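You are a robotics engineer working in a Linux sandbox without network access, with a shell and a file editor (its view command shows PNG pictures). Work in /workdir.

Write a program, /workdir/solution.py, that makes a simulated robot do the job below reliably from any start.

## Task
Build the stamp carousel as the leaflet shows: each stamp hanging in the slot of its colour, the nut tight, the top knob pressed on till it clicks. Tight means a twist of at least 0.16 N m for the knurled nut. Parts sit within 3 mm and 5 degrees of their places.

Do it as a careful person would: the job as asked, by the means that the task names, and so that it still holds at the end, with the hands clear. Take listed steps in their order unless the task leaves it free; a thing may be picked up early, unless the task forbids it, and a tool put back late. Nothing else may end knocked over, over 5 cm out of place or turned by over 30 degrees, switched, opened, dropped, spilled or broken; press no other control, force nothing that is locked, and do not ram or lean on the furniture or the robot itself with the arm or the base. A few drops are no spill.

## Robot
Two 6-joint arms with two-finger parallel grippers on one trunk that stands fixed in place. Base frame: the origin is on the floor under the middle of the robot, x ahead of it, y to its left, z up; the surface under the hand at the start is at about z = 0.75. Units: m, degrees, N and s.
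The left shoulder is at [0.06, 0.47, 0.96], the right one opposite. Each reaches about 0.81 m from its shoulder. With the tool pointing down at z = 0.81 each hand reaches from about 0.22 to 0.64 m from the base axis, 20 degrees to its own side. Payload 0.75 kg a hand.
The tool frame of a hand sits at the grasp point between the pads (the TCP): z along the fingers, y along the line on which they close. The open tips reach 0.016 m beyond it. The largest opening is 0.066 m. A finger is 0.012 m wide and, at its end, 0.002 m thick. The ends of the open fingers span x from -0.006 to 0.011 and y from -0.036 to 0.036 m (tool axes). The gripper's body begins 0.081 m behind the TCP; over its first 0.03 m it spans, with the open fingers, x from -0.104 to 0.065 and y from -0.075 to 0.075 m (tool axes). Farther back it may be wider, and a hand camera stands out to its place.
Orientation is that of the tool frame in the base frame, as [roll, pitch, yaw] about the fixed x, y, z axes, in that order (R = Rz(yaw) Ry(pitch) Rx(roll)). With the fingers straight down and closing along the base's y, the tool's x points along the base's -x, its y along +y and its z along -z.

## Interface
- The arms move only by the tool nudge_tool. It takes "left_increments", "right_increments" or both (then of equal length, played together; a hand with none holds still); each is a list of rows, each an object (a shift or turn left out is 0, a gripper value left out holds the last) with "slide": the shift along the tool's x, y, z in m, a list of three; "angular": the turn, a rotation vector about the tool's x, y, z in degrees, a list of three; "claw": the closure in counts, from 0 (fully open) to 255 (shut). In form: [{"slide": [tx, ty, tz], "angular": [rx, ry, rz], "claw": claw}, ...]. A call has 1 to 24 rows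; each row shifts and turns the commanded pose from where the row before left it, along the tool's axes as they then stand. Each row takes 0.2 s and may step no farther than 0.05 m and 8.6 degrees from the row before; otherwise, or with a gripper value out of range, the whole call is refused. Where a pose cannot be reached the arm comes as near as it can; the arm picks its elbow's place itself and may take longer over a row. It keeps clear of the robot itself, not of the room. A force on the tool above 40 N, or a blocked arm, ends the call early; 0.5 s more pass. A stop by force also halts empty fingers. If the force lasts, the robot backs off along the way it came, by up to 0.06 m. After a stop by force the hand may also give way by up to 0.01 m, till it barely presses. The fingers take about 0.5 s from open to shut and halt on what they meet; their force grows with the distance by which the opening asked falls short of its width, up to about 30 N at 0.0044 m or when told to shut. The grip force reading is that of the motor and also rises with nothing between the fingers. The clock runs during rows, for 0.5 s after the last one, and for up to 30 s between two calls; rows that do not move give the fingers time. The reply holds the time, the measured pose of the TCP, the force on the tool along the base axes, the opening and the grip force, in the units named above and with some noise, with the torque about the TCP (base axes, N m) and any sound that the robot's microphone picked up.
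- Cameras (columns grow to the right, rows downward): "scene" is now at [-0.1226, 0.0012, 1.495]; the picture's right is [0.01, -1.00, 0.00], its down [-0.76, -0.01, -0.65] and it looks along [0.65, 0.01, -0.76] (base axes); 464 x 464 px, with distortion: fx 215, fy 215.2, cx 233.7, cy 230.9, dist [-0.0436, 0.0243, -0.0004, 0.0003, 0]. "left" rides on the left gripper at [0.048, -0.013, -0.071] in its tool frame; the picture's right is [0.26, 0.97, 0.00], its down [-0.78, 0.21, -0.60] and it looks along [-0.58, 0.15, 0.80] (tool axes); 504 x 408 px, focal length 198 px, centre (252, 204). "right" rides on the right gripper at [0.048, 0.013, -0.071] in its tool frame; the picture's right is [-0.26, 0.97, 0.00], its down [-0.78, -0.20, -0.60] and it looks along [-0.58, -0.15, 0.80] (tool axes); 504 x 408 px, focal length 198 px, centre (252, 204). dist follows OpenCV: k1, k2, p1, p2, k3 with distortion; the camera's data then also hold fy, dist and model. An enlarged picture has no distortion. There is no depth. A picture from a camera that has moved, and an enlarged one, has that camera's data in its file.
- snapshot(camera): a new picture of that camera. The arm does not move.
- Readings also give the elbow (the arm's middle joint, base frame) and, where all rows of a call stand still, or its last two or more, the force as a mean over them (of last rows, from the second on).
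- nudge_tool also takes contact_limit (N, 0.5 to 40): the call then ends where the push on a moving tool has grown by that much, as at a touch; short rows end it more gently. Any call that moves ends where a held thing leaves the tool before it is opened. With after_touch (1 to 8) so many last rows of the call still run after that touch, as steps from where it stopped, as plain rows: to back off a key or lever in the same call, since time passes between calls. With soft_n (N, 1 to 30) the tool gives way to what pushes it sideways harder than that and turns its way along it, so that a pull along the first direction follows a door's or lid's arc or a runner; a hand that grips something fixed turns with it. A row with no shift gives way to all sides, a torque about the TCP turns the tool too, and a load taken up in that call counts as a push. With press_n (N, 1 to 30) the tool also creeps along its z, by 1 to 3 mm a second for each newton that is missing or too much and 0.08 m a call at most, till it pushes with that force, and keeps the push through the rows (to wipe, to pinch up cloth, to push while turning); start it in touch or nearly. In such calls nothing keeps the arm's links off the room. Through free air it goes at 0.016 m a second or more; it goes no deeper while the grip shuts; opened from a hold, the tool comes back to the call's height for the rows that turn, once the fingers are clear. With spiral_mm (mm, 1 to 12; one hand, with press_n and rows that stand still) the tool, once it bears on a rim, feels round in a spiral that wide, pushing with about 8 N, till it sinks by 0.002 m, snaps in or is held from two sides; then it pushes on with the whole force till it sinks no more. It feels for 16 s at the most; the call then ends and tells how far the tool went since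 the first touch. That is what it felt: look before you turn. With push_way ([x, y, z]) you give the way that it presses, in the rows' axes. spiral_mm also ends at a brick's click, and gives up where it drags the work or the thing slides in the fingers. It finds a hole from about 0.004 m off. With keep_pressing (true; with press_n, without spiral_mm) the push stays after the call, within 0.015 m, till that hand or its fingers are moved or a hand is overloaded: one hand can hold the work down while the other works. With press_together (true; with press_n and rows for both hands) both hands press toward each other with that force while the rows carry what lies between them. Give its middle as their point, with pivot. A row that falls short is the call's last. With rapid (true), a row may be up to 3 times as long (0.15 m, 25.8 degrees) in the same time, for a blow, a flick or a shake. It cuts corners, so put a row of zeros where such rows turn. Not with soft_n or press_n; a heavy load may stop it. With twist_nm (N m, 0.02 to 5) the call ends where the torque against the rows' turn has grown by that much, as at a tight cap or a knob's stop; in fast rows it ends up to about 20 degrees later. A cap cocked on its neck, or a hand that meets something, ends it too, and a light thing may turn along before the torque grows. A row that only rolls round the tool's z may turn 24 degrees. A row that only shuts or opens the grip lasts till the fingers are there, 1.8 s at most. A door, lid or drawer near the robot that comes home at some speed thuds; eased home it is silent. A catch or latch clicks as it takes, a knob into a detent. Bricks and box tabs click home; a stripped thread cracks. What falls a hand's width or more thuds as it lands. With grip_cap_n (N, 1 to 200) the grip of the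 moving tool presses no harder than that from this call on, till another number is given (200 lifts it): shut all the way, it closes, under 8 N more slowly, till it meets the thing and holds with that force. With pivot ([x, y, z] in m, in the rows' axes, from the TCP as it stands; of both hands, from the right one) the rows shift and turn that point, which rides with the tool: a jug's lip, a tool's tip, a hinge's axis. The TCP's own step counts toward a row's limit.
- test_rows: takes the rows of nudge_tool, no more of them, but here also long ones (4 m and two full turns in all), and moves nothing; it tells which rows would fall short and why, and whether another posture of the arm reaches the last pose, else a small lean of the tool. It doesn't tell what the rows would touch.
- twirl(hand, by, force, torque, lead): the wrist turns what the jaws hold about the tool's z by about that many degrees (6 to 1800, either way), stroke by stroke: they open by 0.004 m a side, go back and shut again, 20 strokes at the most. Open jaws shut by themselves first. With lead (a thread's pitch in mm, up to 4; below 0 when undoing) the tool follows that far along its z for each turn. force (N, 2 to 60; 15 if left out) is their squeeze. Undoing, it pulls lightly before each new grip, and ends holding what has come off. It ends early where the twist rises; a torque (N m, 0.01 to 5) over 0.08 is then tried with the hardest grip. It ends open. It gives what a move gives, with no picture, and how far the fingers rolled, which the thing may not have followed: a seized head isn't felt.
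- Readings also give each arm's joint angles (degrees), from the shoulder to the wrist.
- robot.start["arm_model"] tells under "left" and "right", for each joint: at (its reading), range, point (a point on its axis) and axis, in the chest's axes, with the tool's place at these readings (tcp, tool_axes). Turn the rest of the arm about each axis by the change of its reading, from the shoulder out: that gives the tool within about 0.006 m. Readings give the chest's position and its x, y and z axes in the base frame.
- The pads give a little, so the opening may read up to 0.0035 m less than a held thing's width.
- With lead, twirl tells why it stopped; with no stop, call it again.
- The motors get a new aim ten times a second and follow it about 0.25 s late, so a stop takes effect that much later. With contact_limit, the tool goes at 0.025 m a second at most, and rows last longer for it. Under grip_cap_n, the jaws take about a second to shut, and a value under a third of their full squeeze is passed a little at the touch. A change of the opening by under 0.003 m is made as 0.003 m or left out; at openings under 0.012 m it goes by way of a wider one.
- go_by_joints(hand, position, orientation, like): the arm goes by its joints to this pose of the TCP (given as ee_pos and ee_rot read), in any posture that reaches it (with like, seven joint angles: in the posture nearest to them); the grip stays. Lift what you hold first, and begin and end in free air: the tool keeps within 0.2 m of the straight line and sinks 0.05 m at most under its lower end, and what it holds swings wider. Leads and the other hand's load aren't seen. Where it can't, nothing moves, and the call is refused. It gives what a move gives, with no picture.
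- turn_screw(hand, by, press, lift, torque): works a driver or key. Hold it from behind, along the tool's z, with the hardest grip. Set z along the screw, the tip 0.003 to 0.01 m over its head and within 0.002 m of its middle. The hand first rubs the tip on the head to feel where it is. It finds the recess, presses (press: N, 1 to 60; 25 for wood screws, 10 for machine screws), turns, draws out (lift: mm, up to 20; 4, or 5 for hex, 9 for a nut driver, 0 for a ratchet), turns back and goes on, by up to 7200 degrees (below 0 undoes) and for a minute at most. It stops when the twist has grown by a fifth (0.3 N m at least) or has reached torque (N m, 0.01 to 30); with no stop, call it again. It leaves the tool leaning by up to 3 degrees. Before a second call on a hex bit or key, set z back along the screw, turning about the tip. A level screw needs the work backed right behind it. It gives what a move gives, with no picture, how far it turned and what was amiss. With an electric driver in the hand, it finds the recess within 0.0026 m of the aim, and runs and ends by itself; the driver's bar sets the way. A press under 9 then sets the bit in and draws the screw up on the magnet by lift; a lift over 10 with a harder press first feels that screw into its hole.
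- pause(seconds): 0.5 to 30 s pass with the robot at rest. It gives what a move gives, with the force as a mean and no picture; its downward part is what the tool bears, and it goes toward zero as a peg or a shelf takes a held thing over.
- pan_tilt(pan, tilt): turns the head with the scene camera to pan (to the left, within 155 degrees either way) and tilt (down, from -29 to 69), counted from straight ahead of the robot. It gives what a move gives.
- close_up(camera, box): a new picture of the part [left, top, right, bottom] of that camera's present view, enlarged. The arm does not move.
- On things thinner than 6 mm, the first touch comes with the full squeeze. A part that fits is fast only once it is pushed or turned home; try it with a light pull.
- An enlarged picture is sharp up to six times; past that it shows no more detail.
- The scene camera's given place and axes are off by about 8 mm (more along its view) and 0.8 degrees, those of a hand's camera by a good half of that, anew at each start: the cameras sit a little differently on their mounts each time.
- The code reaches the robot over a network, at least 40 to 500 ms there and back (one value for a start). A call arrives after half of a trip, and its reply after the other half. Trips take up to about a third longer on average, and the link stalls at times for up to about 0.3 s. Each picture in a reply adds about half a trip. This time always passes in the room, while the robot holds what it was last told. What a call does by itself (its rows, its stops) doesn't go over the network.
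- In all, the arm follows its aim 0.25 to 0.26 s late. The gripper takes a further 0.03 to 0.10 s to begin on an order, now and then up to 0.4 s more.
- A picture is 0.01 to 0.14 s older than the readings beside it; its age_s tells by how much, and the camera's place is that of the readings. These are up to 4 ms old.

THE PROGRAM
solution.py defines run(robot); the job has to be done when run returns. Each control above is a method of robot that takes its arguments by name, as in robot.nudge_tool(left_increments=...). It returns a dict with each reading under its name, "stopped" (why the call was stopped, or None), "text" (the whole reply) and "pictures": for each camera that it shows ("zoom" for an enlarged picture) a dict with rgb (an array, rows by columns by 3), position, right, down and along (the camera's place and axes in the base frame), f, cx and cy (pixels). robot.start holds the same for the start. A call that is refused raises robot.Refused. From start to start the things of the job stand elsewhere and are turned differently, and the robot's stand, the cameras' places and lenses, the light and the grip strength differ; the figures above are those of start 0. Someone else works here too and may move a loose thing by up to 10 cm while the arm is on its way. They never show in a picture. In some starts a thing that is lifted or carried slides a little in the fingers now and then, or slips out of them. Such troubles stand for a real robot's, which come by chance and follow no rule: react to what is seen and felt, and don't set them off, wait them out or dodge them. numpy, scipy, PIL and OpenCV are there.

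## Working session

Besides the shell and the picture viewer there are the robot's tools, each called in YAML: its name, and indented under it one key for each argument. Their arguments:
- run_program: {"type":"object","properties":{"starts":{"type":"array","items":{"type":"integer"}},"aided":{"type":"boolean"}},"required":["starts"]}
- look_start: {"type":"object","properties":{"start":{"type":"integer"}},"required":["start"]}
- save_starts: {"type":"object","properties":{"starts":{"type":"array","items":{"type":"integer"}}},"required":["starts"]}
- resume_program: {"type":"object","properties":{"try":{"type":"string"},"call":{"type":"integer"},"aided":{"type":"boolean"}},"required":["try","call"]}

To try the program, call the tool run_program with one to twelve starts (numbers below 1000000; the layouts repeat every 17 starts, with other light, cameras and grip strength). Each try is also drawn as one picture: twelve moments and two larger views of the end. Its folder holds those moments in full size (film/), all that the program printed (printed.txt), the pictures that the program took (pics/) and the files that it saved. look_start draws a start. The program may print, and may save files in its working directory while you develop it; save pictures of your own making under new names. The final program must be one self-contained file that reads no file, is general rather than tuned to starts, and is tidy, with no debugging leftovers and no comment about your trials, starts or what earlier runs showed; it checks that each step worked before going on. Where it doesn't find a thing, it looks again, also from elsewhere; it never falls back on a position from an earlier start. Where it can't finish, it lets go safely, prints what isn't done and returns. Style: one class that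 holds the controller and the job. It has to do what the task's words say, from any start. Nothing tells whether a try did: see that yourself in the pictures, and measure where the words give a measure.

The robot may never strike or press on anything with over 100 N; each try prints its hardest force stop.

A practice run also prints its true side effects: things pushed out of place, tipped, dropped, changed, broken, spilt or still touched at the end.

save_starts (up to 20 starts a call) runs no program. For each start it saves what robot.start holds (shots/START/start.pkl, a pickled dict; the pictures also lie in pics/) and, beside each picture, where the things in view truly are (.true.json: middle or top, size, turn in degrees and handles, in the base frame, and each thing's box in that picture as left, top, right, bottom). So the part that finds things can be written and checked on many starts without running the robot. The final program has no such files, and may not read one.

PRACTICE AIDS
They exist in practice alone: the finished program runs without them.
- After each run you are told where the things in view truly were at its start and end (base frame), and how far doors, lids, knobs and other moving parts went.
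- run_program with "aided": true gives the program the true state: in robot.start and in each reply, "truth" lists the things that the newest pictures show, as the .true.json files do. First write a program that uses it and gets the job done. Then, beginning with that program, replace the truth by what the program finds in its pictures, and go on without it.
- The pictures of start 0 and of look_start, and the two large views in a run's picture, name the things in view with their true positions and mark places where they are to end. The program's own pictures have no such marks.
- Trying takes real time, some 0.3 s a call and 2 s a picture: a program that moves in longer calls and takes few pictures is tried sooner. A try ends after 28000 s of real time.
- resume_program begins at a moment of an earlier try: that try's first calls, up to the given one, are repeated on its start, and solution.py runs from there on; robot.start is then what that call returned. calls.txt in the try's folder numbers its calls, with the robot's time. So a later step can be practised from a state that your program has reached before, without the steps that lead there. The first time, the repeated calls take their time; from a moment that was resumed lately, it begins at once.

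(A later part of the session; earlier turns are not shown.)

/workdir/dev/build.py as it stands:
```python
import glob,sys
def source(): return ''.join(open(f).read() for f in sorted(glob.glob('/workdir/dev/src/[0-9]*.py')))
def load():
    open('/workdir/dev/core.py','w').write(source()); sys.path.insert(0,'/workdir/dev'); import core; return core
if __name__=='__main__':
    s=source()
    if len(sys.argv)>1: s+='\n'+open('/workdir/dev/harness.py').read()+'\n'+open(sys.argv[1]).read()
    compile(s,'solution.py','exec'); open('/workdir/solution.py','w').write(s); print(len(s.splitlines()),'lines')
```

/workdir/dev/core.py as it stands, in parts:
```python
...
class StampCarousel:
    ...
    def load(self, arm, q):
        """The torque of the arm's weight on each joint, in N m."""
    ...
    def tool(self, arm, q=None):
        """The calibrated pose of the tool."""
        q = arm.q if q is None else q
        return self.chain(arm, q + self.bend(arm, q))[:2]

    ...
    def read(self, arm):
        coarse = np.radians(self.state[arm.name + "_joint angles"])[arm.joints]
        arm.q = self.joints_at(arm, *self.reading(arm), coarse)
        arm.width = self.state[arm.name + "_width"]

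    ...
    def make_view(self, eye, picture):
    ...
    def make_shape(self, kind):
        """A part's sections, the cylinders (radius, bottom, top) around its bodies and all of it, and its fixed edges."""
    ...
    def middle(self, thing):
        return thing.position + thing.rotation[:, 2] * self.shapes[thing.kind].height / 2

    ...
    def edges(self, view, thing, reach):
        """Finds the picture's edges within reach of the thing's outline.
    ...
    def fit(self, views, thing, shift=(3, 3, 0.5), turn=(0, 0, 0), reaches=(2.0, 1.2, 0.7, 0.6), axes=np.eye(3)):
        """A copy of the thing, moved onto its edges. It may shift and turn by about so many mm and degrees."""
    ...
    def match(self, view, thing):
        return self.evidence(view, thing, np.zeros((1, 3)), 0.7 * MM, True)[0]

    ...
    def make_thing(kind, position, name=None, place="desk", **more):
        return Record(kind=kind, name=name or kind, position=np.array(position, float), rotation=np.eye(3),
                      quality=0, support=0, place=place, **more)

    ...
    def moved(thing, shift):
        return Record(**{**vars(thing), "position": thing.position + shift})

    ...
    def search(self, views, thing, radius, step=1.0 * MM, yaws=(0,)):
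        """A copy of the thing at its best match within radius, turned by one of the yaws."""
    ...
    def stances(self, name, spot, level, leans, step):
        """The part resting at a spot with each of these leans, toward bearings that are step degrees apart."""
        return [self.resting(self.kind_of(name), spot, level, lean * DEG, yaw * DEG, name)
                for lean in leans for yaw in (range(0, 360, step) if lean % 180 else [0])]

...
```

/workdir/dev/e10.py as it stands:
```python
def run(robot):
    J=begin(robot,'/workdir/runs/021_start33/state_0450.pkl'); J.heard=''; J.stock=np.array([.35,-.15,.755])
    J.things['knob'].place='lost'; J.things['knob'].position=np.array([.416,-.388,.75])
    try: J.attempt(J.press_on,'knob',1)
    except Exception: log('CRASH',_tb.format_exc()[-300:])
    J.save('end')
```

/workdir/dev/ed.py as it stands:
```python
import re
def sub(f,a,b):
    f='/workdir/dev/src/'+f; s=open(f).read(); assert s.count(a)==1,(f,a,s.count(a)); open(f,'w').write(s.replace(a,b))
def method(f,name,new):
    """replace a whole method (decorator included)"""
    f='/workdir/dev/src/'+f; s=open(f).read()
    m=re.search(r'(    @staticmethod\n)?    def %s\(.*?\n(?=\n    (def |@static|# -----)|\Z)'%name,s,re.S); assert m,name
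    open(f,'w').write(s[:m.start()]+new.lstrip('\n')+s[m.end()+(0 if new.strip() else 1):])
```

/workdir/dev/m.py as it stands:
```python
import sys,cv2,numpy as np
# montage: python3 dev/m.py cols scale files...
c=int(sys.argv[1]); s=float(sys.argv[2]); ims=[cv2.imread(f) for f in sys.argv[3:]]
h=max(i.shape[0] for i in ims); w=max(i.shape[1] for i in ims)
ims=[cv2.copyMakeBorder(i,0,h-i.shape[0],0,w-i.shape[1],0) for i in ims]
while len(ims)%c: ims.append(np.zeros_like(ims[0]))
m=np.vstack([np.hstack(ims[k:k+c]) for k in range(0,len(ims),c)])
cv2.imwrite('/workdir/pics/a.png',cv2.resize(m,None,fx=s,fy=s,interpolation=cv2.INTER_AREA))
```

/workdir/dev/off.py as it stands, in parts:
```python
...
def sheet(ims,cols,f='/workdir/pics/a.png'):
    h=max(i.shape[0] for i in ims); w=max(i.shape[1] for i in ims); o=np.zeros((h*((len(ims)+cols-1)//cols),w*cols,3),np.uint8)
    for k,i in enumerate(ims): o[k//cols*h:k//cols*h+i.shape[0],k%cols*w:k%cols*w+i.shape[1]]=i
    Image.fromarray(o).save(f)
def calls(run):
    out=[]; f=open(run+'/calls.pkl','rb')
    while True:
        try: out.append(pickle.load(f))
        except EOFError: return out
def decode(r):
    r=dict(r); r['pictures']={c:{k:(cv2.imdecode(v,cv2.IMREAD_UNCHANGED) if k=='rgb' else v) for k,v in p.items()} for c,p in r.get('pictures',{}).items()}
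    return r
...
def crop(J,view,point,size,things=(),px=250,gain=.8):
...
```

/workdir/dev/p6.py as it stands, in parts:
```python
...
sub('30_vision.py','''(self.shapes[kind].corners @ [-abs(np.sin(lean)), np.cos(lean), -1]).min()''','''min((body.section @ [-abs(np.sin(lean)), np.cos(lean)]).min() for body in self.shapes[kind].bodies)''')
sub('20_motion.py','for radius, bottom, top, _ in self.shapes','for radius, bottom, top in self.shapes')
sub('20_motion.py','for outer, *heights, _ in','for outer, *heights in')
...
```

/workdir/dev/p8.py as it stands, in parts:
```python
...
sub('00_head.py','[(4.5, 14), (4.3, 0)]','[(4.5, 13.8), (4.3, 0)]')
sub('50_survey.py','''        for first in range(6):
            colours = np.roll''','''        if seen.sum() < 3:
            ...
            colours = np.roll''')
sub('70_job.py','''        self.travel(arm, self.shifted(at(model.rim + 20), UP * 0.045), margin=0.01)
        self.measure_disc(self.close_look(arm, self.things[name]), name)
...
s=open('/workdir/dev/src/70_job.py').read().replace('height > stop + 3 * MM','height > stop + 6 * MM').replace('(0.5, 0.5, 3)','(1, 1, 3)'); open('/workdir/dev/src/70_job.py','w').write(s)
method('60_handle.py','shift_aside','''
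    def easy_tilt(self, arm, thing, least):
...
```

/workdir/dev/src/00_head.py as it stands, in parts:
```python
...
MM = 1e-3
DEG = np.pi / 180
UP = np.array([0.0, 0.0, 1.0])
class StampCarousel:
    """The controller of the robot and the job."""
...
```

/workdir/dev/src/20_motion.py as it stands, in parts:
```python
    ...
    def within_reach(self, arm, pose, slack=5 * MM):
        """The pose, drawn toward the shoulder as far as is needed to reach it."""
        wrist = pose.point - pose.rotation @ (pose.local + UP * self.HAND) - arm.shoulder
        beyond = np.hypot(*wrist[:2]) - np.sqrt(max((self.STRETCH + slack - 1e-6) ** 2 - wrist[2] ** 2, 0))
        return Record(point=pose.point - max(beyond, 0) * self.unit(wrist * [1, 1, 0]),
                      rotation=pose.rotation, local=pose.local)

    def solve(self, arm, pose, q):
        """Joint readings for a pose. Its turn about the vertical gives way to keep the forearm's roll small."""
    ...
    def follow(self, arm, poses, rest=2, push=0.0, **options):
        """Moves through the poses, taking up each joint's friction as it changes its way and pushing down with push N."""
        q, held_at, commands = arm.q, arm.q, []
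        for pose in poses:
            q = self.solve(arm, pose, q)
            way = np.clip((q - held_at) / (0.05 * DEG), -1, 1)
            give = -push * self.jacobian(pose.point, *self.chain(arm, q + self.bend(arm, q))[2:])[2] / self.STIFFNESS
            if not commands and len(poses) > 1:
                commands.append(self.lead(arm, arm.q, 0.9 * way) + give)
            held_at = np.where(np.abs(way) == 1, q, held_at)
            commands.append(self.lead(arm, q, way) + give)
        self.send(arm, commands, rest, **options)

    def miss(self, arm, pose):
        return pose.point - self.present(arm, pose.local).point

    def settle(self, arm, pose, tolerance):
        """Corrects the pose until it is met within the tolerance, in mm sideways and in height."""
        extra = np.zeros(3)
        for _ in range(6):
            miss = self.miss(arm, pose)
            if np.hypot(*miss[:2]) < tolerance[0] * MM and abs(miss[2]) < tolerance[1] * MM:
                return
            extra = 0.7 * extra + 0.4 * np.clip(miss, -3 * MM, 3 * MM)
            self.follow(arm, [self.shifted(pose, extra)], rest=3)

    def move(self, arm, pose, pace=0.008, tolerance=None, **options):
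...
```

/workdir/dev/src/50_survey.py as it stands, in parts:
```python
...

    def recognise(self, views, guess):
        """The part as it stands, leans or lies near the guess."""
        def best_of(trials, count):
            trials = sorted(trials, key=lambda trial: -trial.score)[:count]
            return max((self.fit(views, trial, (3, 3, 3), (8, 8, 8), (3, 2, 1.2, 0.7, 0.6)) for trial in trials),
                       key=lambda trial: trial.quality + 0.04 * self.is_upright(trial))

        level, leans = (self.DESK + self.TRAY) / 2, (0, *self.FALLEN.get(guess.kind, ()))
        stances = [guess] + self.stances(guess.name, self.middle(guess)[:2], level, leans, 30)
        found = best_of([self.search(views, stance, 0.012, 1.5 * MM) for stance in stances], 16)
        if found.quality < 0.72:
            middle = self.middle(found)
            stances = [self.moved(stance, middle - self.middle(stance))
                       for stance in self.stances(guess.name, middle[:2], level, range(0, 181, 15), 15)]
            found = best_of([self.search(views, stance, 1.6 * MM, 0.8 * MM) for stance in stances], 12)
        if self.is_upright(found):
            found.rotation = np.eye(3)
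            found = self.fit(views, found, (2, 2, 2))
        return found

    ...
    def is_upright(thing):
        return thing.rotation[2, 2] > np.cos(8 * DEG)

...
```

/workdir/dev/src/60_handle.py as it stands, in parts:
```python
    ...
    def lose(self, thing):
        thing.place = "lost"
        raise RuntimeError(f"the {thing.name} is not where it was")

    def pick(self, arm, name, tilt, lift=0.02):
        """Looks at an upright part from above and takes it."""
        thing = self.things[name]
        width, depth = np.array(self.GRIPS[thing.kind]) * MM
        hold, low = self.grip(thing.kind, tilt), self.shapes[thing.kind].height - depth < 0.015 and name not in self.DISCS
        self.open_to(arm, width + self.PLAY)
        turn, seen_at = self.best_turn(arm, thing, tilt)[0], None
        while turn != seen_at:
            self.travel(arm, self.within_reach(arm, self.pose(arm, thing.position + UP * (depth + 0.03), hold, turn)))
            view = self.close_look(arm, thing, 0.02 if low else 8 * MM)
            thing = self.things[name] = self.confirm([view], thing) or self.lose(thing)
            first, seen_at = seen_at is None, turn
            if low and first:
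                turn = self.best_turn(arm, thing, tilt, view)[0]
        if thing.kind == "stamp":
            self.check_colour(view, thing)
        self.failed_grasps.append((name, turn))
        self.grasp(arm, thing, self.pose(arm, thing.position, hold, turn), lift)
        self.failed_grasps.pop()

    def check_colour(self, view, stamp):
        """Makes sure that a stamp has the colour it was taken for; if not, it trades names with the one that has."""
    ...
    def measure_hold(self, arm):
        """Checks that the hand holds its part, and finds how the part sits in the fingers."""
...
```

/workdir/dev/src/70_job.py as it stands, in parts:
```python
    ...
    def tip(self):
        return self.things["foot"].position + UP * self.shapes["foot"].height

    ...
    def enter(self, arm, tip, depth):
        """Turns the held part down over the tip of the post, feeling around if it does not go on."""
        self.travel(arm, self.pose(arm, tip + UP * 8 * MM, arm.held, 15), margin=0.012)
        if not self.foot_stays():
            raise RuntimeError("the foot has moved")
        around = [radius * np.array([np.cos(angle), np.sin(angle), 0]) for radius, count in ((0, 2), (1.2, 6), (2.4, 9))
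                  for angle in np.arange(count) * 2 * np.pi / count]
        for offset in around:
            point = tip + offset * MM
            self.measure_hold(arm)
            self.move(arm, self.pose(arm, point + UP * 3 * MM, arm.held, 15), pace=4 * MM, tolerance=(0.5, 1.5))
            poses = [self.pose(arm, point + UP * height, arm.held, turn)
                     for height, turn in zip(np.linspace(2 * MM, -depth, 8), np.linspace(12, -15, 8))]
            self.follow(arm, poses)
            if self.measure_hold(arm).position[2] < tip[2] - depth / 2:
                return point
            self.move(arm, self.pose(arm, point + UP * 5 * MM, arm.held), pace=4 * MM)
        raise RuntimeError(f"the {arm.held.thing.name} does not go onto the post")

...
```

View /workdir/pics/a.png

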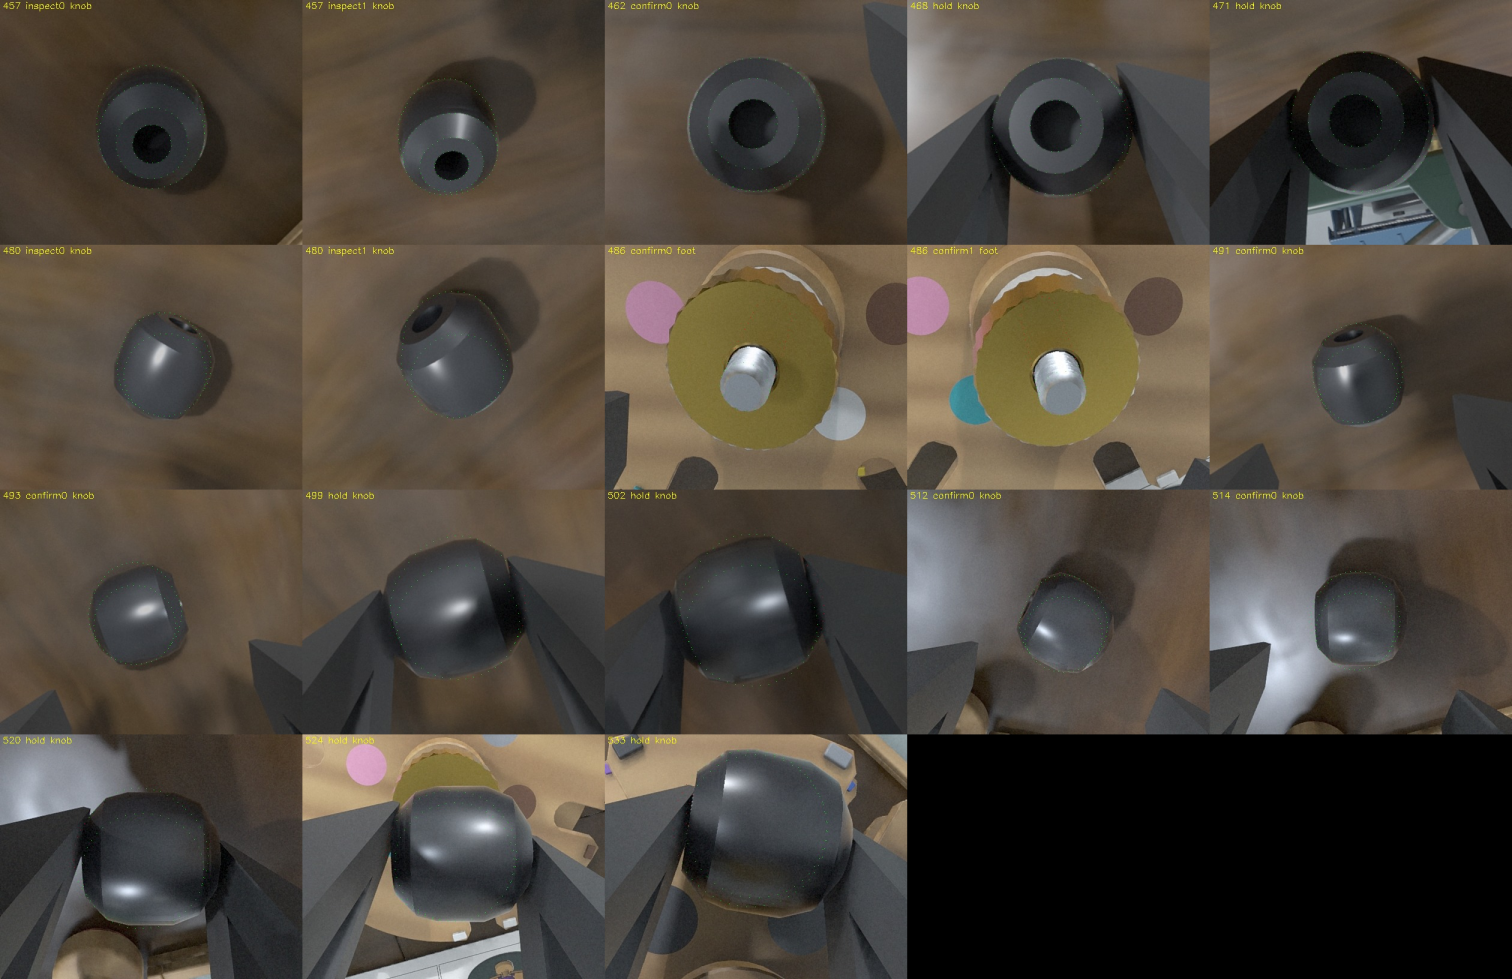

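```bash
cd /workdir; cat dev/t24.py | head -40; cat > dev/t29.py <<'E'
from off import *
def res2(run,state,base=None):
    """views of a resumed run with the calibration of a checkpoint"""
    L=calls(run); d=pickle.load(open(state,'rb'))
    J=StampCarousel.__new__(StampCarousel); vars(J).update(d); J.shapes={k:J.make_shape(k) for k in J.PARTS}; J.survey=[]; V={}
    n0=0 if base is None else base
    for i,(n,kw,r) in enumerate(L[1:]):
        if 'left_ee_pos' in r: J.state=r; [J.read(a) for a in J.arms]
        if n in('snapshot','close_up') and 'refused' not in r:
            V[n0+i+1]=J.make_view({'left':J.left,'right':J.right,'scene':J.head}[kw['camera']],list(decode(r)['pictures'].values())[0])
    return J,V
if __name__=='__main__':
    J,V=res2('/workdir/runs/030_start33','/workdir/runs/021_start33/state_0450.pkl',450)
    print(list(V)); views=[V[478],V[480]]
    mid=np.array([437.9,-504,765.6])*MM; level=.7525
    st=[J.moved(s,mid-J.middle(s)) for s in J.stances('knob',mid[:2],level,range(0,181,15),15)]
    t=time.time(); T=sorted([J.search(views,s,1.6*MM,.8*MM) for s in st],key=lambda t:-t.score); print(time.time()-t)
    F=[]
    for t in T[:16]:
        f=J.fit(views,t,(3,3,3),(8,8,8),(3,2,1.2,.7,.6)); F.append(f); print('%.2f'%t.score,t.rotation[:,2],'-> %.2f'%f.quality,f.rotation[:,2],J.middle(f)/MM)
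    f=max(F,key=lambda f:f.quality)
    sheet([crop(J,v,mid,.02,[f],450) for v in views],2)
E
cd dev; OMP_NUM_THREADS=1 python3 t29.py
```

```text
from off import *
def res2(run,base):
    L=calls(base); J=StampCarousel(Record(start=decode(L[0][2]))); V=[]
    d=pickle.load(open(sorted(glob.glob(run+'/state*'))[-1],'rb'))
    for a,b in zip(J.arms+[J.head],d['arms']+[d['head']]): a.errors=b.errors
    J.things=d['things']
    for i,(n,kw,r) in enumerate(calls(run)[1:]):
        if 'left_ee_pos' in r: J.state=r; [J.read(a) for a in J.arms]
        if n in('snapshot','close_up') and 'refused' not in r:
            V.append(J.make_view({'left':J.left,'right':J.right,'scene':J.head}[kw['camera']],list(decode(r)['pictures'].values())[0])); V[-1].n=i+1
    return J,V
if __name__=='__main__':
  S=[]
  for run,s,p in(('023',27,None),('024',22,[.49,-.47]),('025',26,[.61,-.18])):
    J,V=res2(f'runs/{run}_start{s}',f'runs/022_start{s}')
    p=J.things['knob'].position[:2] if p is None else np.array(p)
    for v in V: v.things=[]
    tr=[J.search(V[:4],t,.012,1.5*MM) for t in J.stances('knob',p,.755 if s==27 else .75,(0,80,100,160,180),20)]
    tr=sorted(tr,key=lambda t:-t.score)[:8]; tr=[J.fit(V,t,(3,3,3),(8,8,8),(3,2,1.2,.7,.6)) for t in tr]
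    t=max(tr,key=lambda t:t.quality); print(s,t.position/MM,np.degrees(np.arccos(t.rotation[2,2])),[round(float(x.quality),2) for x in tr]); S.append([J,V,t])
  sec=np.array(StampCarousel.SECTION,float)
  def cost(sec,refit=False):
    c=0
    for e in S:
        J,V,t=e; J.shapes['knob'].section=sec*[MM,MM,1]
        t=J.fit(V,t,(3,3,3),(8,8,8),(.8,) if not refit else (1.2,.8,.6))
        if refit: e[2]=t
        for v in V:
            r=J.edges(v,t,.9*MM)
            if r: c+=np.mean(r[2]*np.exp(-(r[1]/(.3*MM))**2))
    return -c
  par=[(1,0),(2,0),(3,0),(3,1),(4,0),(4,1),(5,0),(5,1),(6,0),(6,1),(7,1)]
  for step in(.8,.4,.4,.2,.2,.1):
    best=cost(sec,True); best=cost(sec)
    for i in par:
        for sg in(1,-1):
            while True:
                s2=sec.copy(); s2[i]+=sg*step; c=cost(s2)
                if c<best-1e-3: best,sec=c,s2
                else: break
[455, 457, 459, 462, 468, 471, 478, 480, 484, 486, 488, 491, 493, 499, 502, 512, 514, 520, 523, 524, 533]
0.462322473526001
0.58 [ 0.18 -0.18  0.97] -> 0.53 [ 0.22 -0.14  0.96] [ 438.47 -504.21  765.58]
0.58 [0. 0. 1.] -> 0.59 [-0.06  0.01  1.  ] [ 437.05 -503.93  765.38]
0.58 [ 0.25 -0.07  0.97] -> 0.55 [ 0.23 -0.03  0.97] [ 438.8  -504.13  765.04]
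0.58 [-0.26  0.    0.97] -> 0.61 [-0.25  0.03  0.97] [ 439.88 -503.99  764.71]
0.58 [0.26 0.   0.97] -> 0.55 [0.24 0.02 0.97] [ 438.69 -503.82  764.99]
0.57 [-0.25  0.07  0.97] -> 0.60 [-0.26  0.05  0.97] [ 439.96 -504.    764.85]
0.57 [ 0.22 -0.13  0.97] -> 0.54 [ 0.23 -0.08  0.97] [ 438.71 -504.19  765.2 ]
0.57 [0.25 0.07 0.97] -> 0.54 [0.24 0.04 0.97] [ 438.52 -503.79  765.41]
0.57 [-1.  0.  0.] -> 0.59 [-1.    0.02  0.09] [ 437.96 -503.79  764.92]
0.56 [-0.07  0.25  0.97] -> 0.55 [-0.05  0.23  0.97] [ 438.2  -504.68  765.45]
0.56 [-0.25 -0.07  0.97] -> 0.59 [-0.26 -0.03  0.97] [ 440.09 -503.84  764.35]
0.56 [-0.71  0.    0.71] -> 0.57 [-0.71  0.01  0.7 ] [ 438.04 -503.97  766.18]
0.56 [ 0.13 -0.22  0.97] -> 0.50 [ 0.2  -0.22  0.95] [ 439.02 -503.15  764.99]
0.56 [-0.22  0.13  0.97] -> 0.59 [-0.25  0.09  0.96] [ 439.81 -504.13  765.03]
0.55 [-0.13  0.22  0.97] -> 0.56 [-0.14  0.19  0.97] [ 438.47 -504.61  765.4 ]
0.55 [-0.18  0.18  0.97] -> 0.54 [-0.21  0.12  0.97] [ 439.32 -504.31  765.07]
```

View /workdir/pics/a.png

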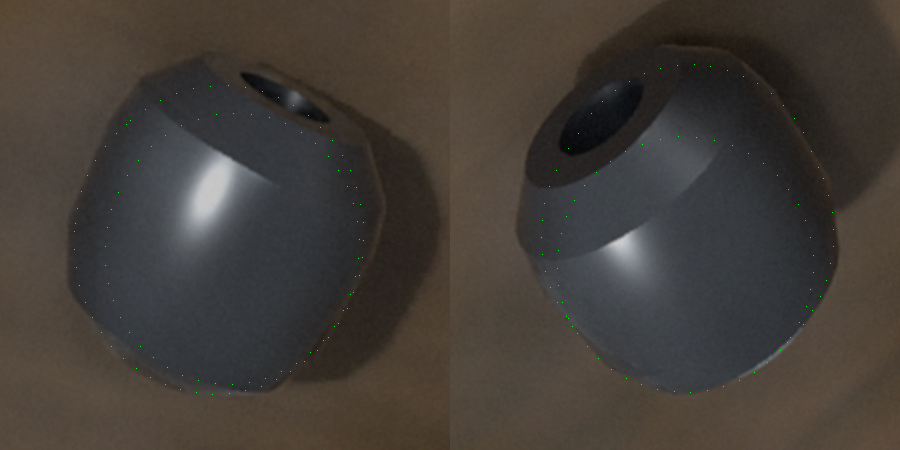

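```bash
cd /workdir/dev; cat > t30.py <<'E'
from t29 import *
J,V=res2('/workdir/runs/030_start33','/workdir/runs/021_start33/state_0450.pkl',450)
views=[V[478],V[480]]
mid=np.array([437.9,-504,765.6])*MM; level=.7525
st=[J.moved(s,mid-J.middle(s)) for s in J.stances('knob',mid[:2],level,(85,106,120),15)]
t=time.time()
F=[(J.search(views,s,1.6*MM,.8*MM).score,s,J.fit(views,s,(3,3,3),(8,8,8),(3,2,1.2,.7,.6))) for s in st]; print(time.time()-t)
F.sort(key=lambda x:-x[2].quality)
for sc,s,f in F[:8]: print('%.2f'%sc,s.rotation[:,2],'-> %.2f'%f.quality,f.rotation[:,2],J.middle(f)/MM,[J.match(v,f) for v in views])
sheet([crop(J,v,mid,.02,[F[0][2]],450) for v in views],2)
E
OMP_NUM_THREADS=1 python3 t30.py
```

```text
1.3745832443237305
0.48 [1.   0.   0.09] -> 0.62 [ 1.   -0.09  0.01] [ 439.32 -504.01  764.58] [np.float32(0.577352), np.float32(0.66546357)]
0.54 [-0.96  0.26  0.09] -> 0.59 [-0.97  0.2   0.12] [ 437.72 -503.76  764.97] [np.float32(0.57599187), np.float32(0.61326814)]
0.56 [-1.    0.    0.09] -> 0.57 [-1.    0.03  0.09] [ 437.95 -503.8   764.89] [np.float32(0.60433203), np.float32(0.5439328)]
0.45 [0.26 0.96 0.09] -> 0.50 [0.19 0.98 0.1 ] [ 438.62 -503.79  765.55] [np.float32(0.58305573), np.float32(0.39236802)]
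0.46 [-0.93  0.25 -0.28] -> 0.50 [-0.94  0.23 -0.23] [ 437.72 -503.69  764.64] [np.float32(0.4975163), np.float32(0.5019108)]
0.47 [-0.86  0.5   0.09] -> 0.49 [-0.89  0.44  0.12] [ 437.47 -504.    765.05] [np.float32(0.50635135), np.float32(0.47873032)]
0.46 [-0.26 -0.96  0.09] -> 0.49 [-0.23 -0.97  0.12] [ 438.43 -504.39  765.02] [np.float32(0.4994014), np.float32(0.47299537)]
0.47 [-0.96  0.   -0.28] -> 0.48 [-0.96  0.02 -0.27] [ 437.75 -503.84  764.59] [np.float32(0.4955771), np.float32(0.47217274)]
```

View /workdir/pics/a.png

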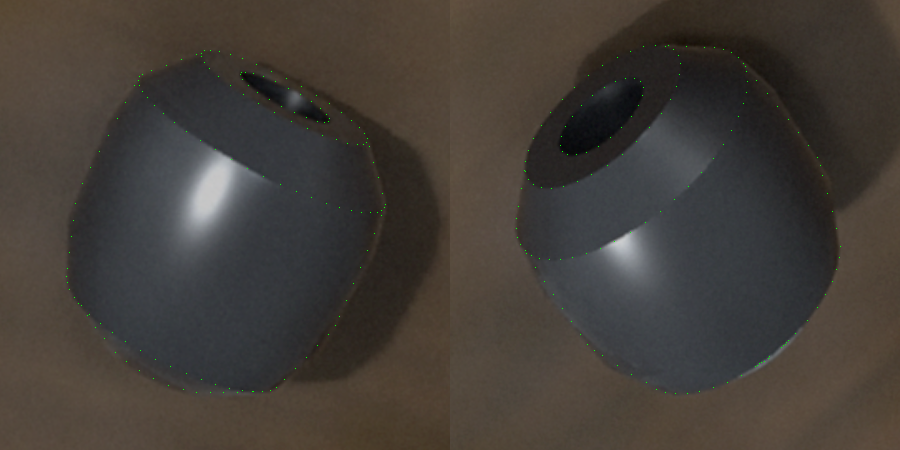

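```bash
cd /workdir/dev; grep -h "inspect" ../runs/02[2-6]*/log.txt | grep -E "knob|nut" | sed 's/  */ /g' | head -40; grep -l . ../runs/02[2-6]*/state* | tr '\n' ' '
```

```text
99 inspect nut [ 503.7 -353.3 757. ] q0.85 m0.82 [ 503.7 -352.3 758.5] 751.8 axis [ 0.8 -31.4 94.9]
104 inspect knob [ 371.8 -325.6 760.8] q0.63 m0.62 [ 372. -320.7 766.3] 776.4 axis [ 28.4 17.5 -94.3]
98 inspect nut [ 351.6 -352.3 762. ] q0.89 m0.85 [ 351.5 -352.4 762. ] 755.0 axis [ 0. 0. 100.]
103 inspect knob [ 369.1 -274.3 765.7] NONE
99 inspect nut [ 330.8 -282. 757. ] q0.77 m0.72 [ 327.4 -279.7 762.2] 755.1 axis [ 0. 0. 100.]
104 inspect knob [ 423.1 -279.3 765.8] q0.65 m0.60 [ 422.2 -279.5 767.5] 756.7 axis [ 0. 0. 100.]
99 inspect nut [ 383.5 -301.4 762. ] q0.88 m0.83 [ 383.2 -301.3 761.2] 754.2 axis [ 0. 0. 100.]
99 inspect nut [339.6 -35. 761.9] q0.94 m0.78 [342. -34.5 759.7] 753.2 axis [-37.3 3. 92.7]
104 inspect knob [ 382.4 -253.3 765.8] q0.63 m0.61 [ 382.7 -254.2 766.6] 755.8 axis [ -0. 0. 100.]
98 inspect nut [ 463.5 -280.8 762. ] q0.83 m0.80 [ 463. -280.8 761.6] 754.6 axis [ -0. 0. 100.]
103 inspect knob [ 559.9 -309.5 760.8] q0.58 m0.54 [ 557.8 -309.5 764.3] 753.5 axis [ -0. -0. 100.]
99 inspect nut [339.2 -34.9 762. ] q0.91 m0.74 [340.7 -34.5 760.6] 753.8 axis [-22.2 -0.4 97.5]
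104 inspect knob [ 382.2 -253.5 768.1] q0.86 m0.83 [ 382.6 -253.1 769.1] 756.0 axis [ 0. 0. 100.]
99 inspect nut [ 238.3 -330.6 757. ] q0.81 m0.70 [ 238.1 -329.4 758.1] 751.3 axis [-20.6 -10.3 97.3]
104 inspect knob [ 416.8 -389.1 763. ] q0.78 m0.70 [ 416. -389.7 764.7] 777.6 axis [ -0.4 -0.7 -100. ]
../runs/022_start21/state_0078.pkl ../runs/022_start21/state_0104.pkl ../runs/022_start22/state_0078.pkl ../runs/022_start22/state_0103.pkl ../runs/022_start25/state_0079.pkl ../runs/022_start25/state_0104.pkl ../runs/022_start26/state_0078.pkl ../runs/022_start26/state_0099.pkl ../runs/022_start27/state_0078.pkl ../runs/022_start27/state_0104.pkl ../runs/022_start29/state_0078.pkl ../runs/022_start29/state_0103.pkl ../runs/023_start27/state_0122.pkl ../runs/024_start22/state_0122.pkl ../runs/025_start26/state_0116.pkl ../runs/026_start27/state_0104.pkl ../runs/026_start27/state_0152.pkl ../runs/026_start27/state_0183.pkl ../runs/026_start27/state_0213.pkl ../runs/026_start27/state_0230.pkl ../runs/026_start27/state_0268.pkl ../runs/026_start33/state_0104.pkl ../runs/026_start33/state_0154.pkl ../runs/026_start33/state_0182.pkl ../runs/026_start33/state_0197.pkl 
```

```bash
cd /workdir/dev; cat > p9.py <<'E'
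from ed import *
method('50_survey.py','recognise','''
    def explained(self, views, thing):
        """How many more of the thing's edge points lie right on an edge of the pictures than chance would put there."""
        sightings = filter(None, (self.edges(view, thing, 0.6 * MM) for view in views))
        return sum((strength * np.exp(-(offset / (0.25 * MM)) ** 2) - 0.3).sum() for _, offset, strength, _ in sightings)

    def recognise(self, views, guess):
        """The part as it stands, leans or lies near the guess."""
        def best_of(trials):
            return max((self.fit(views, trial, (3, 3, 3), (8, 8, 8), (3, 2, 1.2, 0.7, 0.6)) for trial in trials),
                       key=lambda trial: self.explained(views, trial) * (1 + 0.05 * self.is_upright(trial)))

        level, leans = (self.DESK + self.TRAY) / 2, (0, *self.FALLEN.get(guess.kind, ()))
        stances = [guess] + self.stances(guess.name, self.middle(guess)[:2], level, leans, 30)
        stances = [self.search(views, stance, 0.012, 1.5 * MM) for stance in stances]
        found = best_of(sorted(stances, key=lambda stance: -stance.score)[:16])
        if found.quality < 0.72 or guess.kind == "knob":
            middle = self.middle(found)
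            found = best_of([found] + [self.moved(stance, middle - self.middle(stance))
                                       for stance in self.stances(guess.name, middle[:2], level, range(0, 181, 20), 20)])
        if self.is_upright(found):
            found.rotation = np.eye(3)
            found = self.fit(views, found, (2, 2, 2))
        return found
''')
E
python3 p9.py; cat > t31.py <<'E'
from t29 import *
R='/workdir/runs/'
S=[]
def zoom_before(V,n): return [V[k] for k in V if k<=n][-2:]
for run,state,base,cases in (('022_start21','0104',0,[('knob',104,(372,-320.7)),('nut',99,(503.7,-352.3))]),('022_start25','0104',0,[('knob',104,(422,-279.5))]),('022_start27','0104',0,[('knob',104,(382.7,-254)),('nut',99,(342,-34.5))]),
      ('022_start29','0103',0,[('knob',103,(557.8,-309.5))]),('026_start27','0104',0,[('knob',104,(382.6,-253)),('nut',99,(340.7,-34.5))]),('026_start33','0104',0,[('knob',104,(416,-389)),('nut',99,(238,-329))]),('030_start33','0535',450,[('knob',480,(438,-504))])):
    try: J,V=res2(R+run,R+run+'/state_%s.pkl'%state,base)
    except Exception as e: print(run,e); continue
    for name,n,p in cases:
        views=zoom_before(V,n)
        for v in views: v.things=[]
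        g=J.make_thing(name,np.r_[np.array(p)*MM,.753]); t=time.time(); f=J.recognise(views,g)
        up=J.fit(views,J.make_thing(name,J.middle(f)-UP*J.shapes[name].height/2),(3,3,3))
        print(run,name,'q%.2f e%.0f'%(f.quality,J.explained(views,f)),'lean %.0f'%np.degrees(np.arccos(min(1,f.rotation[2,2]))),J.middle(f)/MM,'| upright q%.2f e%.0f'%(up.quality,J.explained(views,up)),'t %.1f'%(time.time()-t))
        S+=[crop(J,v,J.middle(f),.02,[f],250) for v in views]
sheet(S,6)
E
OMP_NUM_THREADS=1 python3 t31.py
```

```text
022_start21 knob q0.82 e68 lean 0 [ 369.5  -322.91  768.17] | upright q0.82 e70 t 2.3
022_start21 nut q0.75 e48 lean 9 [ 503.38 -353.32  759.29] | upright q0.64 e30 t 0.1
022_start25 knob q0.83 e62 lean 0 [ 423.08 -279.6   768.43] | upright q0.83 e64 t 2.4
022_start27 knob q0.86 e99 lean 0 [ 382.64 -253.26  768.05] | upright q0.86 e98 t 2.3
022_start27 nut q0.86 e66 lean 14 [341.67 -34.19 758.72] | upright q0.68 e35 t 0.1
022_start29 knob q0.75 e88 lean 0 [ 559.59 -309.6   762.95] | upright q0.76 e88 t 2.5
026_start27 knob q0.85 e93 lean 0 [ 382.6  -253.05  769.04] | upright q0.85 e93 t 2.2
026_start27 nut q0.89 e60 lean 15 [341.1  -34.32 759.42] | upright q0.65 e30 t 0.1
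026_start33 knob q0.78 e124 lean 179 [ 416.03 -389.72  764.68] | upright q0.43 e14 t 2.3
026_start33 nut q0.76 e45 lean 11 [ 238.   -329.96  759.45] | upright q0.59 e18 t 0.1
030_start33 knob q0.61 e147 lean 90 [ 439.32 -504.01  764.57] | upright q0.55 e34 t 2.4
```

View /workdir/pics/a.png

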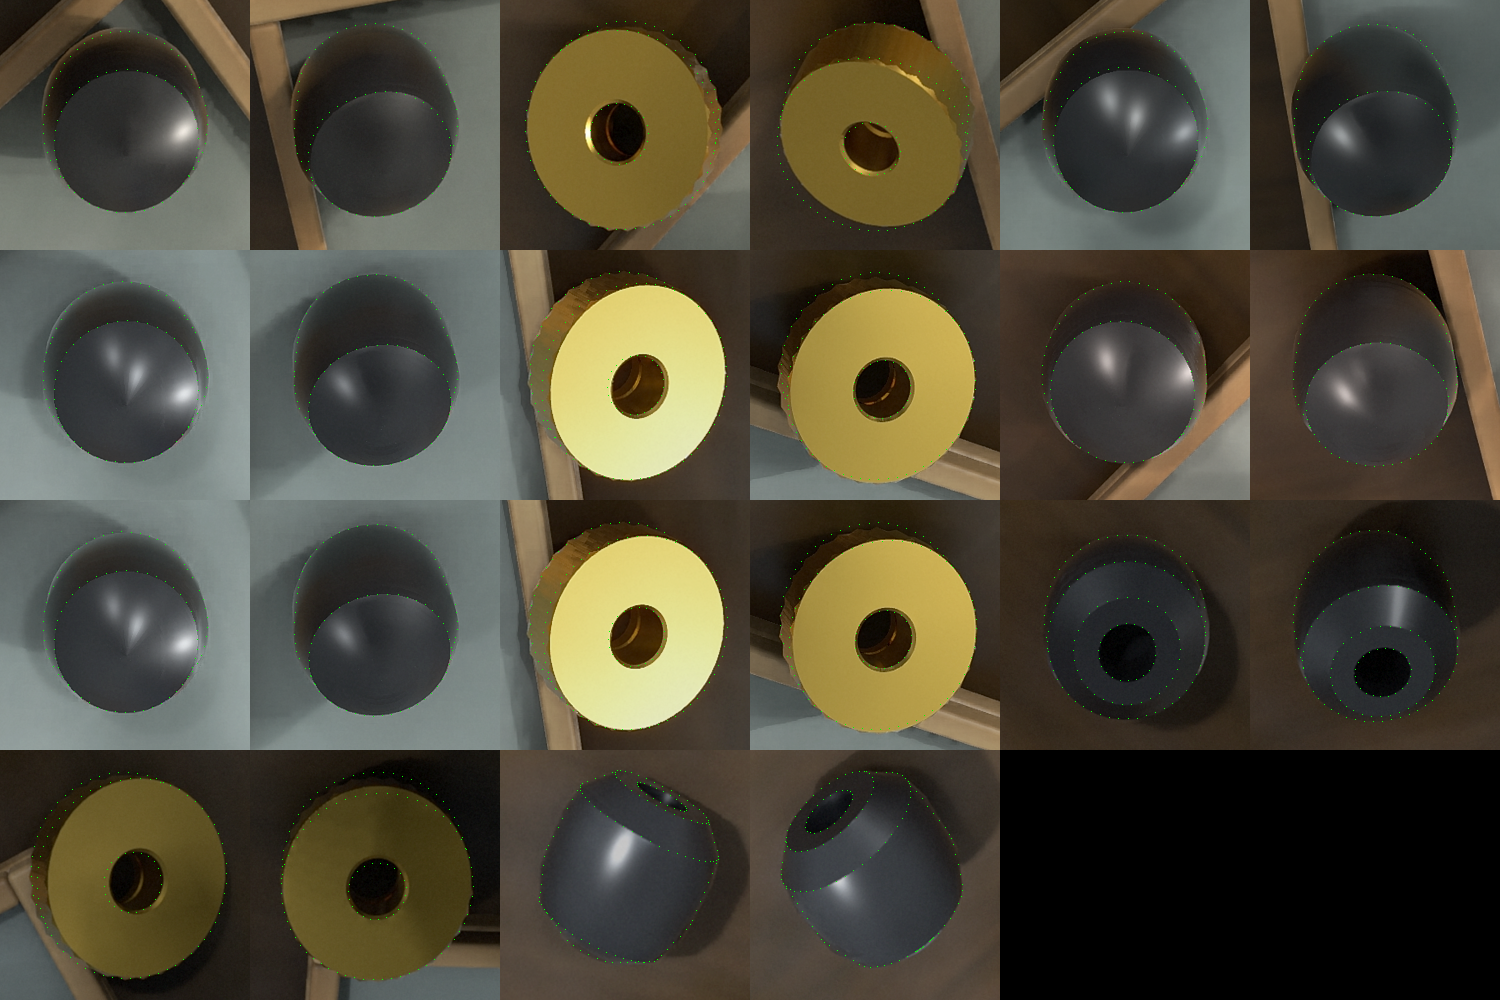

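```bash
cd /workdir/dev; cat > p9.py <<'E'
from ed import *
sub('50_survey.py','''        if found.quality < 0.72 or guess.kind == "knob":
            middle = self.middle(found)
            found = best_of([found] + [self.moved(stance, middle - self.middle(stance))
                                       for stance in self.stances(guess.name, middle[:2], level, range(0, 181, 20), 20)])
''','''        middle = self.middle(found)
        stances = self.stances(guess.name, middle[:2], level, range(0, 181, 20), 20)
        found = best_of([found] + [self.moved(stance, middle - self.middle(stance)) for stance in stances])
        found = best_of([found])
''')
E
python3 p9.py; cat >> t31.py <<'E'
E
sed -i 's/        S+=\[crop/        A.append((J,views,f)); S+=[crop/; s/^S=\[\]/S=[];A=[]/' t31.py; cat >> t31.py <<'E'
for top in ([(5.8,25.4),(.5,26)],[(.5,26)],[(6,24.5),(.5,26)],[(6,25),(.5,25.5)],[(6,25),(.5,26)],[(.5,25)]):
    out=[]
    for J,views,f in A:
        if f.kind!='knob': continue
        J.PARTS['knob']=([[(8,0),(12,4),(13,15),(11,22)]+top],[(4.3,0)]); J.shapes['knob']=J.make_shape('knob')
        g=J.fit(views,f,(3,3,3),(3,3,3)); out.append(round(float(J.explained(views,g))))
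    print(top,out)
E
OMP_NUM_THREADS=1 python3 t31.py
```

```text
022_start21 knob q0.82 e68 lean 0 [ 369.5  -322.9   768.18] | upright q0.82 e70 t 2.3
022_start21 nut q0.85 e100 lean 19 [ 503.74 -352.27  758.32] | upright q0.59 e16 t 2.3
022_start25 knob q0.83 e61 lean 0 [ 423.08 -279.62  768.44] | upright q0.83 e65 t 2.3
022_start27 knob q0.86 e98 lean 0 [ 382.64 -253.26  768.05] | upright q0.86 e99 t 2.3
022_start27 nut q0.93 e110 lean 22 [342.13 -34.45 759.37] | upright q0.67 e38 t 2.3
022_start29 knob q0.75 e88 lean 0 [ 559.59 -309.6   762.96] | upright q0.76 e88 t 2.2
026_start27 knob q0.85 e93 lean 0 [ 382.6  -253.06  769.05] | upright q0.85 e93 t 2.2
026_start27 nut q0.93 e93 lean 23 [341.83 -34.21 759.53] | upright q0.63 e31 t 2.2
026_start33 knob q0.78 e124 lean 179 [ 416.04 -389.71  764.68] | upright q0.45 e16 t 2.1
026_start33 nut q0.80 e72 lean 18 [ 238.51 -329.58  758.95] | upright q0.51 e28 t 2.2
030_start33 knob q0.61 e147 lean 90 [ 439.32 -504.01  764.57] | upright q0.54 e33 t 2.1
[(5.8, 25.4), (0.5, 26)] [86, 90, 101, 89, 94, 125, 147]
[(0.5, 26)] [86, 90, 101, 89, 94, 125, 138]
[(6, 24.5), (0.5, 26)] [86, 90, 101, 89, 94, 125, 139]
[(6, 25), (0.5, 25.5)] [86, 90, 101, 89, 94, 125, 141]
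[(6, 25), (0.5, 26)] [86, 90, 101, 89, 94, 125, 141]
[(0.5, 25)] [86, 90, 101, 89, 94, 125, 135]
```

View /workdir/pics/a.png

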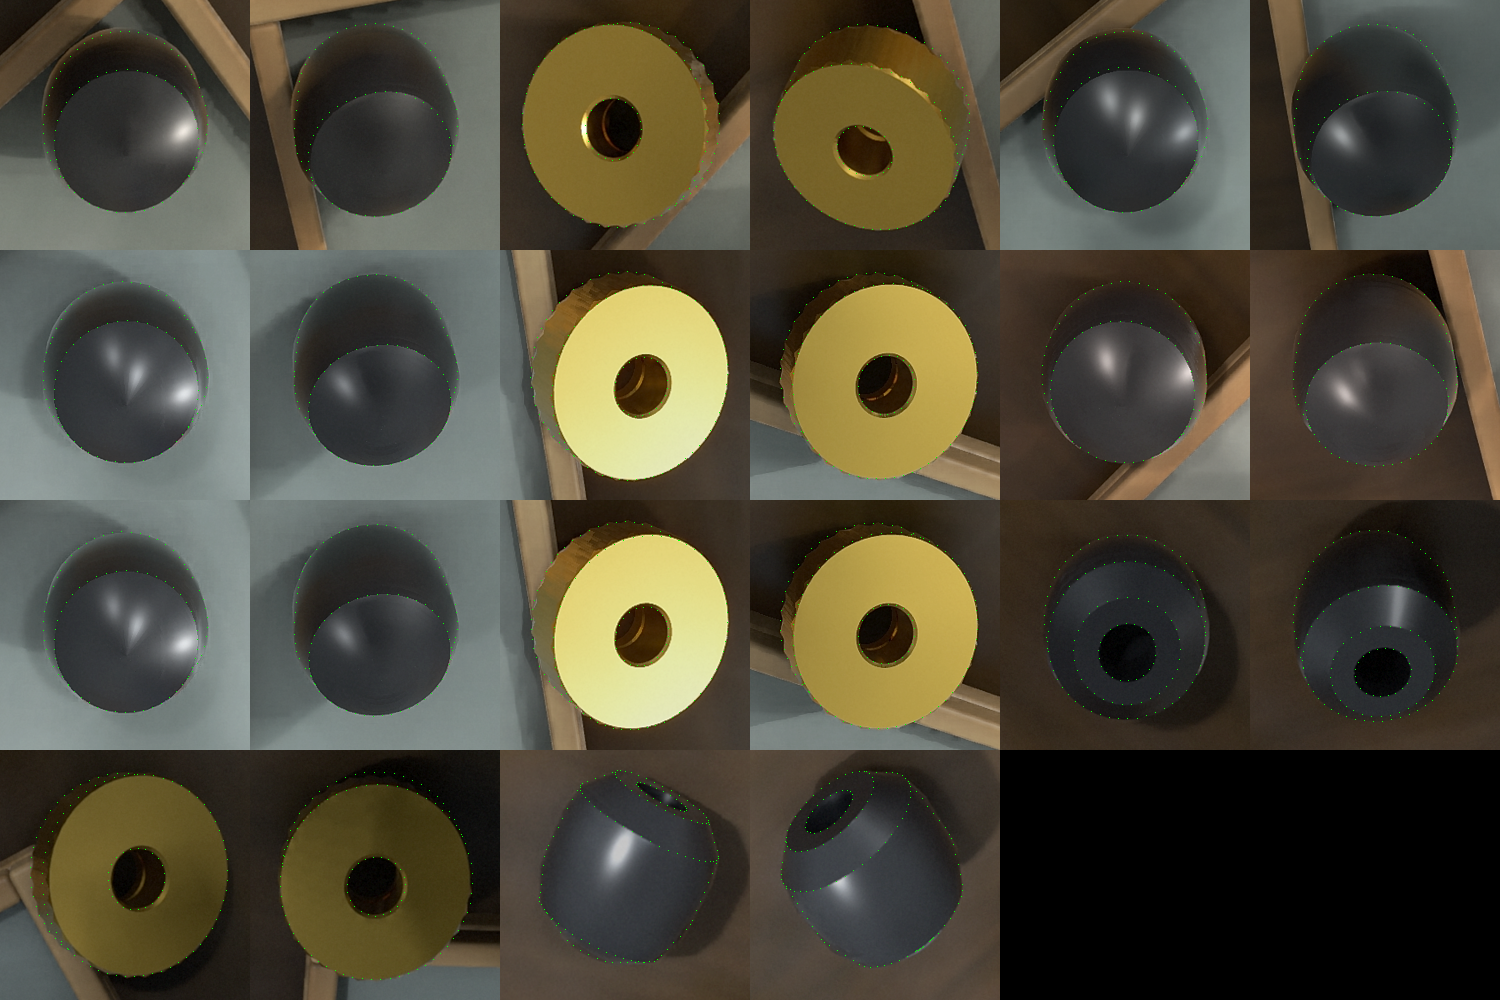

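```bash
cd /workdir/dev; cat > p9.py <<'E'
from ed import *
sub('20_motion.py','''        for pose in poses:
            q = self.solve(arm, pose, q)
            way =''','''        for pose in poses:
            pose = self.within_reach(arm, pose, 6 * MM)
            q = self.solve(arm, pose, q)
            position, rotation = self.tool(arm, q)
            if np.linalg.norm(position + rotation @ pose.local - pose.point) > 8 * MM:
                raise RuntimeError(f"the {arm.name} arm cannot take a pose")
            way =''')
sub('20_motion.py','''            if np.hypot(*miss[:2]) < tolerance[0] * MM and abs(miss[2]) < tolerance[1] * MM:
                return
''','''            if np.hypot(*miss[:2]) < tolerance[0] * MM and abs(miss[2]) < tolerance[1] * MM:
                return
            if np.linalg.norm(miss) > 9 * MM:
                raise RuntimeError(f"the {arm.name} arm does not get to its place")
''')
sub('70_job.py','''            if self.measure_hold(arm).position[2] < tip[2] - depth / 2:
                return point
''','''            miss = self.measure_hold(arm).position - tip
            if miss[2] < -depth / 2 and np.hypot(*miss[:2]) < 5 * MM:
                return point
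''')
sub('60_handle.py','''        if thing.kind == "stamp":
            self.check_colour(view, thing)
''','''        if thing.kind == "stamp":
            self.check_colour(view, thing)
        elif thing.kind in ("nut", "knob"):
            other = self.recognise([view], thing)
            if other.rotation[2, 2] < np.cos(15 * DEG) and self.explained([view], other) > self.explained([view], thing) + 20:
                self.lose(thing)
''')
E
python3 p9.py; cd ..; python3 dev/build.py dev/e10.py
```

```text
1940 lines
```

resume_program:
  try: "021_start33"
  call: 450

```text
start 33: the program ran to its end; ended at 1057 s after 39 calls; force stops 0; side effects: none; picture: runs/031_start33/film.png
truly, at the start (base frame, m): carousel foot middle [0.418, 0.103, 0.839], turned 128.0 degrees; short sleeve middle [0.47, -0.123, 0.768], turned 30.0 degrees; large slotted disc middle [0.386, 0.449, 0.764], turned -88.0 degrees; knob stamp middle [0.355, -0.213, 0.781], turned -90.0 degrees; knob stamp middle [0.297, -0.045, 0.781], turned -53.0 degrees; knob stamp middle [0.395, -0.149, 0.781], turned -91.0 degrees; knob stamp middle [0.237, -0.003, 0.776], turned -112.0 degrees; knob stamp middle [0.297, -0.213, 0.781], turned 58.0 degrees; knob stamp middle [0.413, -0.045, 0.781], turned 95.0 degrees; long sleeve middle [0.32, -0.263, 0.78], turned 146.0 degrees; small slotted disc middle [0.392, 0.282, 0.764], turned -88.0 degrees; knob stamp middle [0.297, -0.157, 0.781], turned -90.0 degrees; knob stamp middle [0.413, -0.101, 0.781], turned -53.0 degrees; knob stamp middle [0.355, -0.045, 0.781], turned -16.0 degrees; knob stamp middle [0.413, -0.213, 0.781], turned 21.0 degrees; knob stamp middle [0.357, -0.314, 0.781], turned -82.0 degrees
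truly, at the end (base frame, m): carousel foot middle [0.417, 0.105, 0.839], turned 110.0 degrees; large slotted disc middle [0.417, 0.105, 0.814], turned -146.0 degrees; knob stamp middle [0.355, -0.211, 0.781], turned -91.0 degrees; knob stamp middle [0.298, -0.043, 0.781], turned -53.0 degrees; knob stamp middle [0.395, -0.148, 0.781], turned -92.0 degrees; knob stamp middle [0.237, -0.003, 0.776], turned -112.0 degrees; knob stamp middle [0.297, -0.211, 0.781], turned 57.0 degrees; knob stamp middle [0.414, -0.044, 0.781], turned 95.0 degrees; long sleeve middle [0.417, 0.105, 0.849], turned 174.0 degrees; small slotted disc middle [0.417, 0.105, 0.884], turned -121.0 degrees; knob stamp middle [0.297, -0.155, 0.781], turned -91.0 degrees; knob stamp middle [0.413, -0.1, 0.781], turned -53.0 degrees; knob stamp middle [0.356, -0.043, 0.781], turned -16.0 degrees; knob stamp middle [0.413, -0.212, 0.781], turned 21.0 degrees; knob stamp middle [0.355, -0.312, 0.781], turned -87.0 degrees; knob stamp middle [0.297, -0.099, 0.781], turned 95.0 degrees
```

```bash
cd /workdir; grep -v "^ " runs/031_start33/log.txt | sed 's/  */ /g' | cut -c1-250 | tail -12;  python3 dev/m.py 5 0.6 runs/031_start33/dbg/04[89]*
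```

```text
480 >stand_up knob
480 >free_spot knob -0.39949999999999997
482 <free_spot [ 477.9 -589.5 752. ]
485 confirm knob q0.78 [-0.4 -0.1 0.3] [57. -5.4] yaw -0.1
486 settle [-0.5 -0. -2.8] -> [-0.5 -0. -2.8] 0
487 move [ 425.2 -503.3 764.6] [-5.7 -0. -6.9] F [-7.4 0.9 10.6]
489 move [ 425.2 -503.3 787.6] [ 0.3 -0.3 0.3] F [16.8 -1.3 -8.2]
489 TROUBLE the fingers do not get hold of the knob | press_on:1628 bring:1553 ready:1440 stand_up:1429 grasp:1306
489 CRASH ddle(thing)) * [1, 1, 0]))
RuntimeError: the fingers do not get hold of the knob

489 SAVE end t=1056 cpu=8
```

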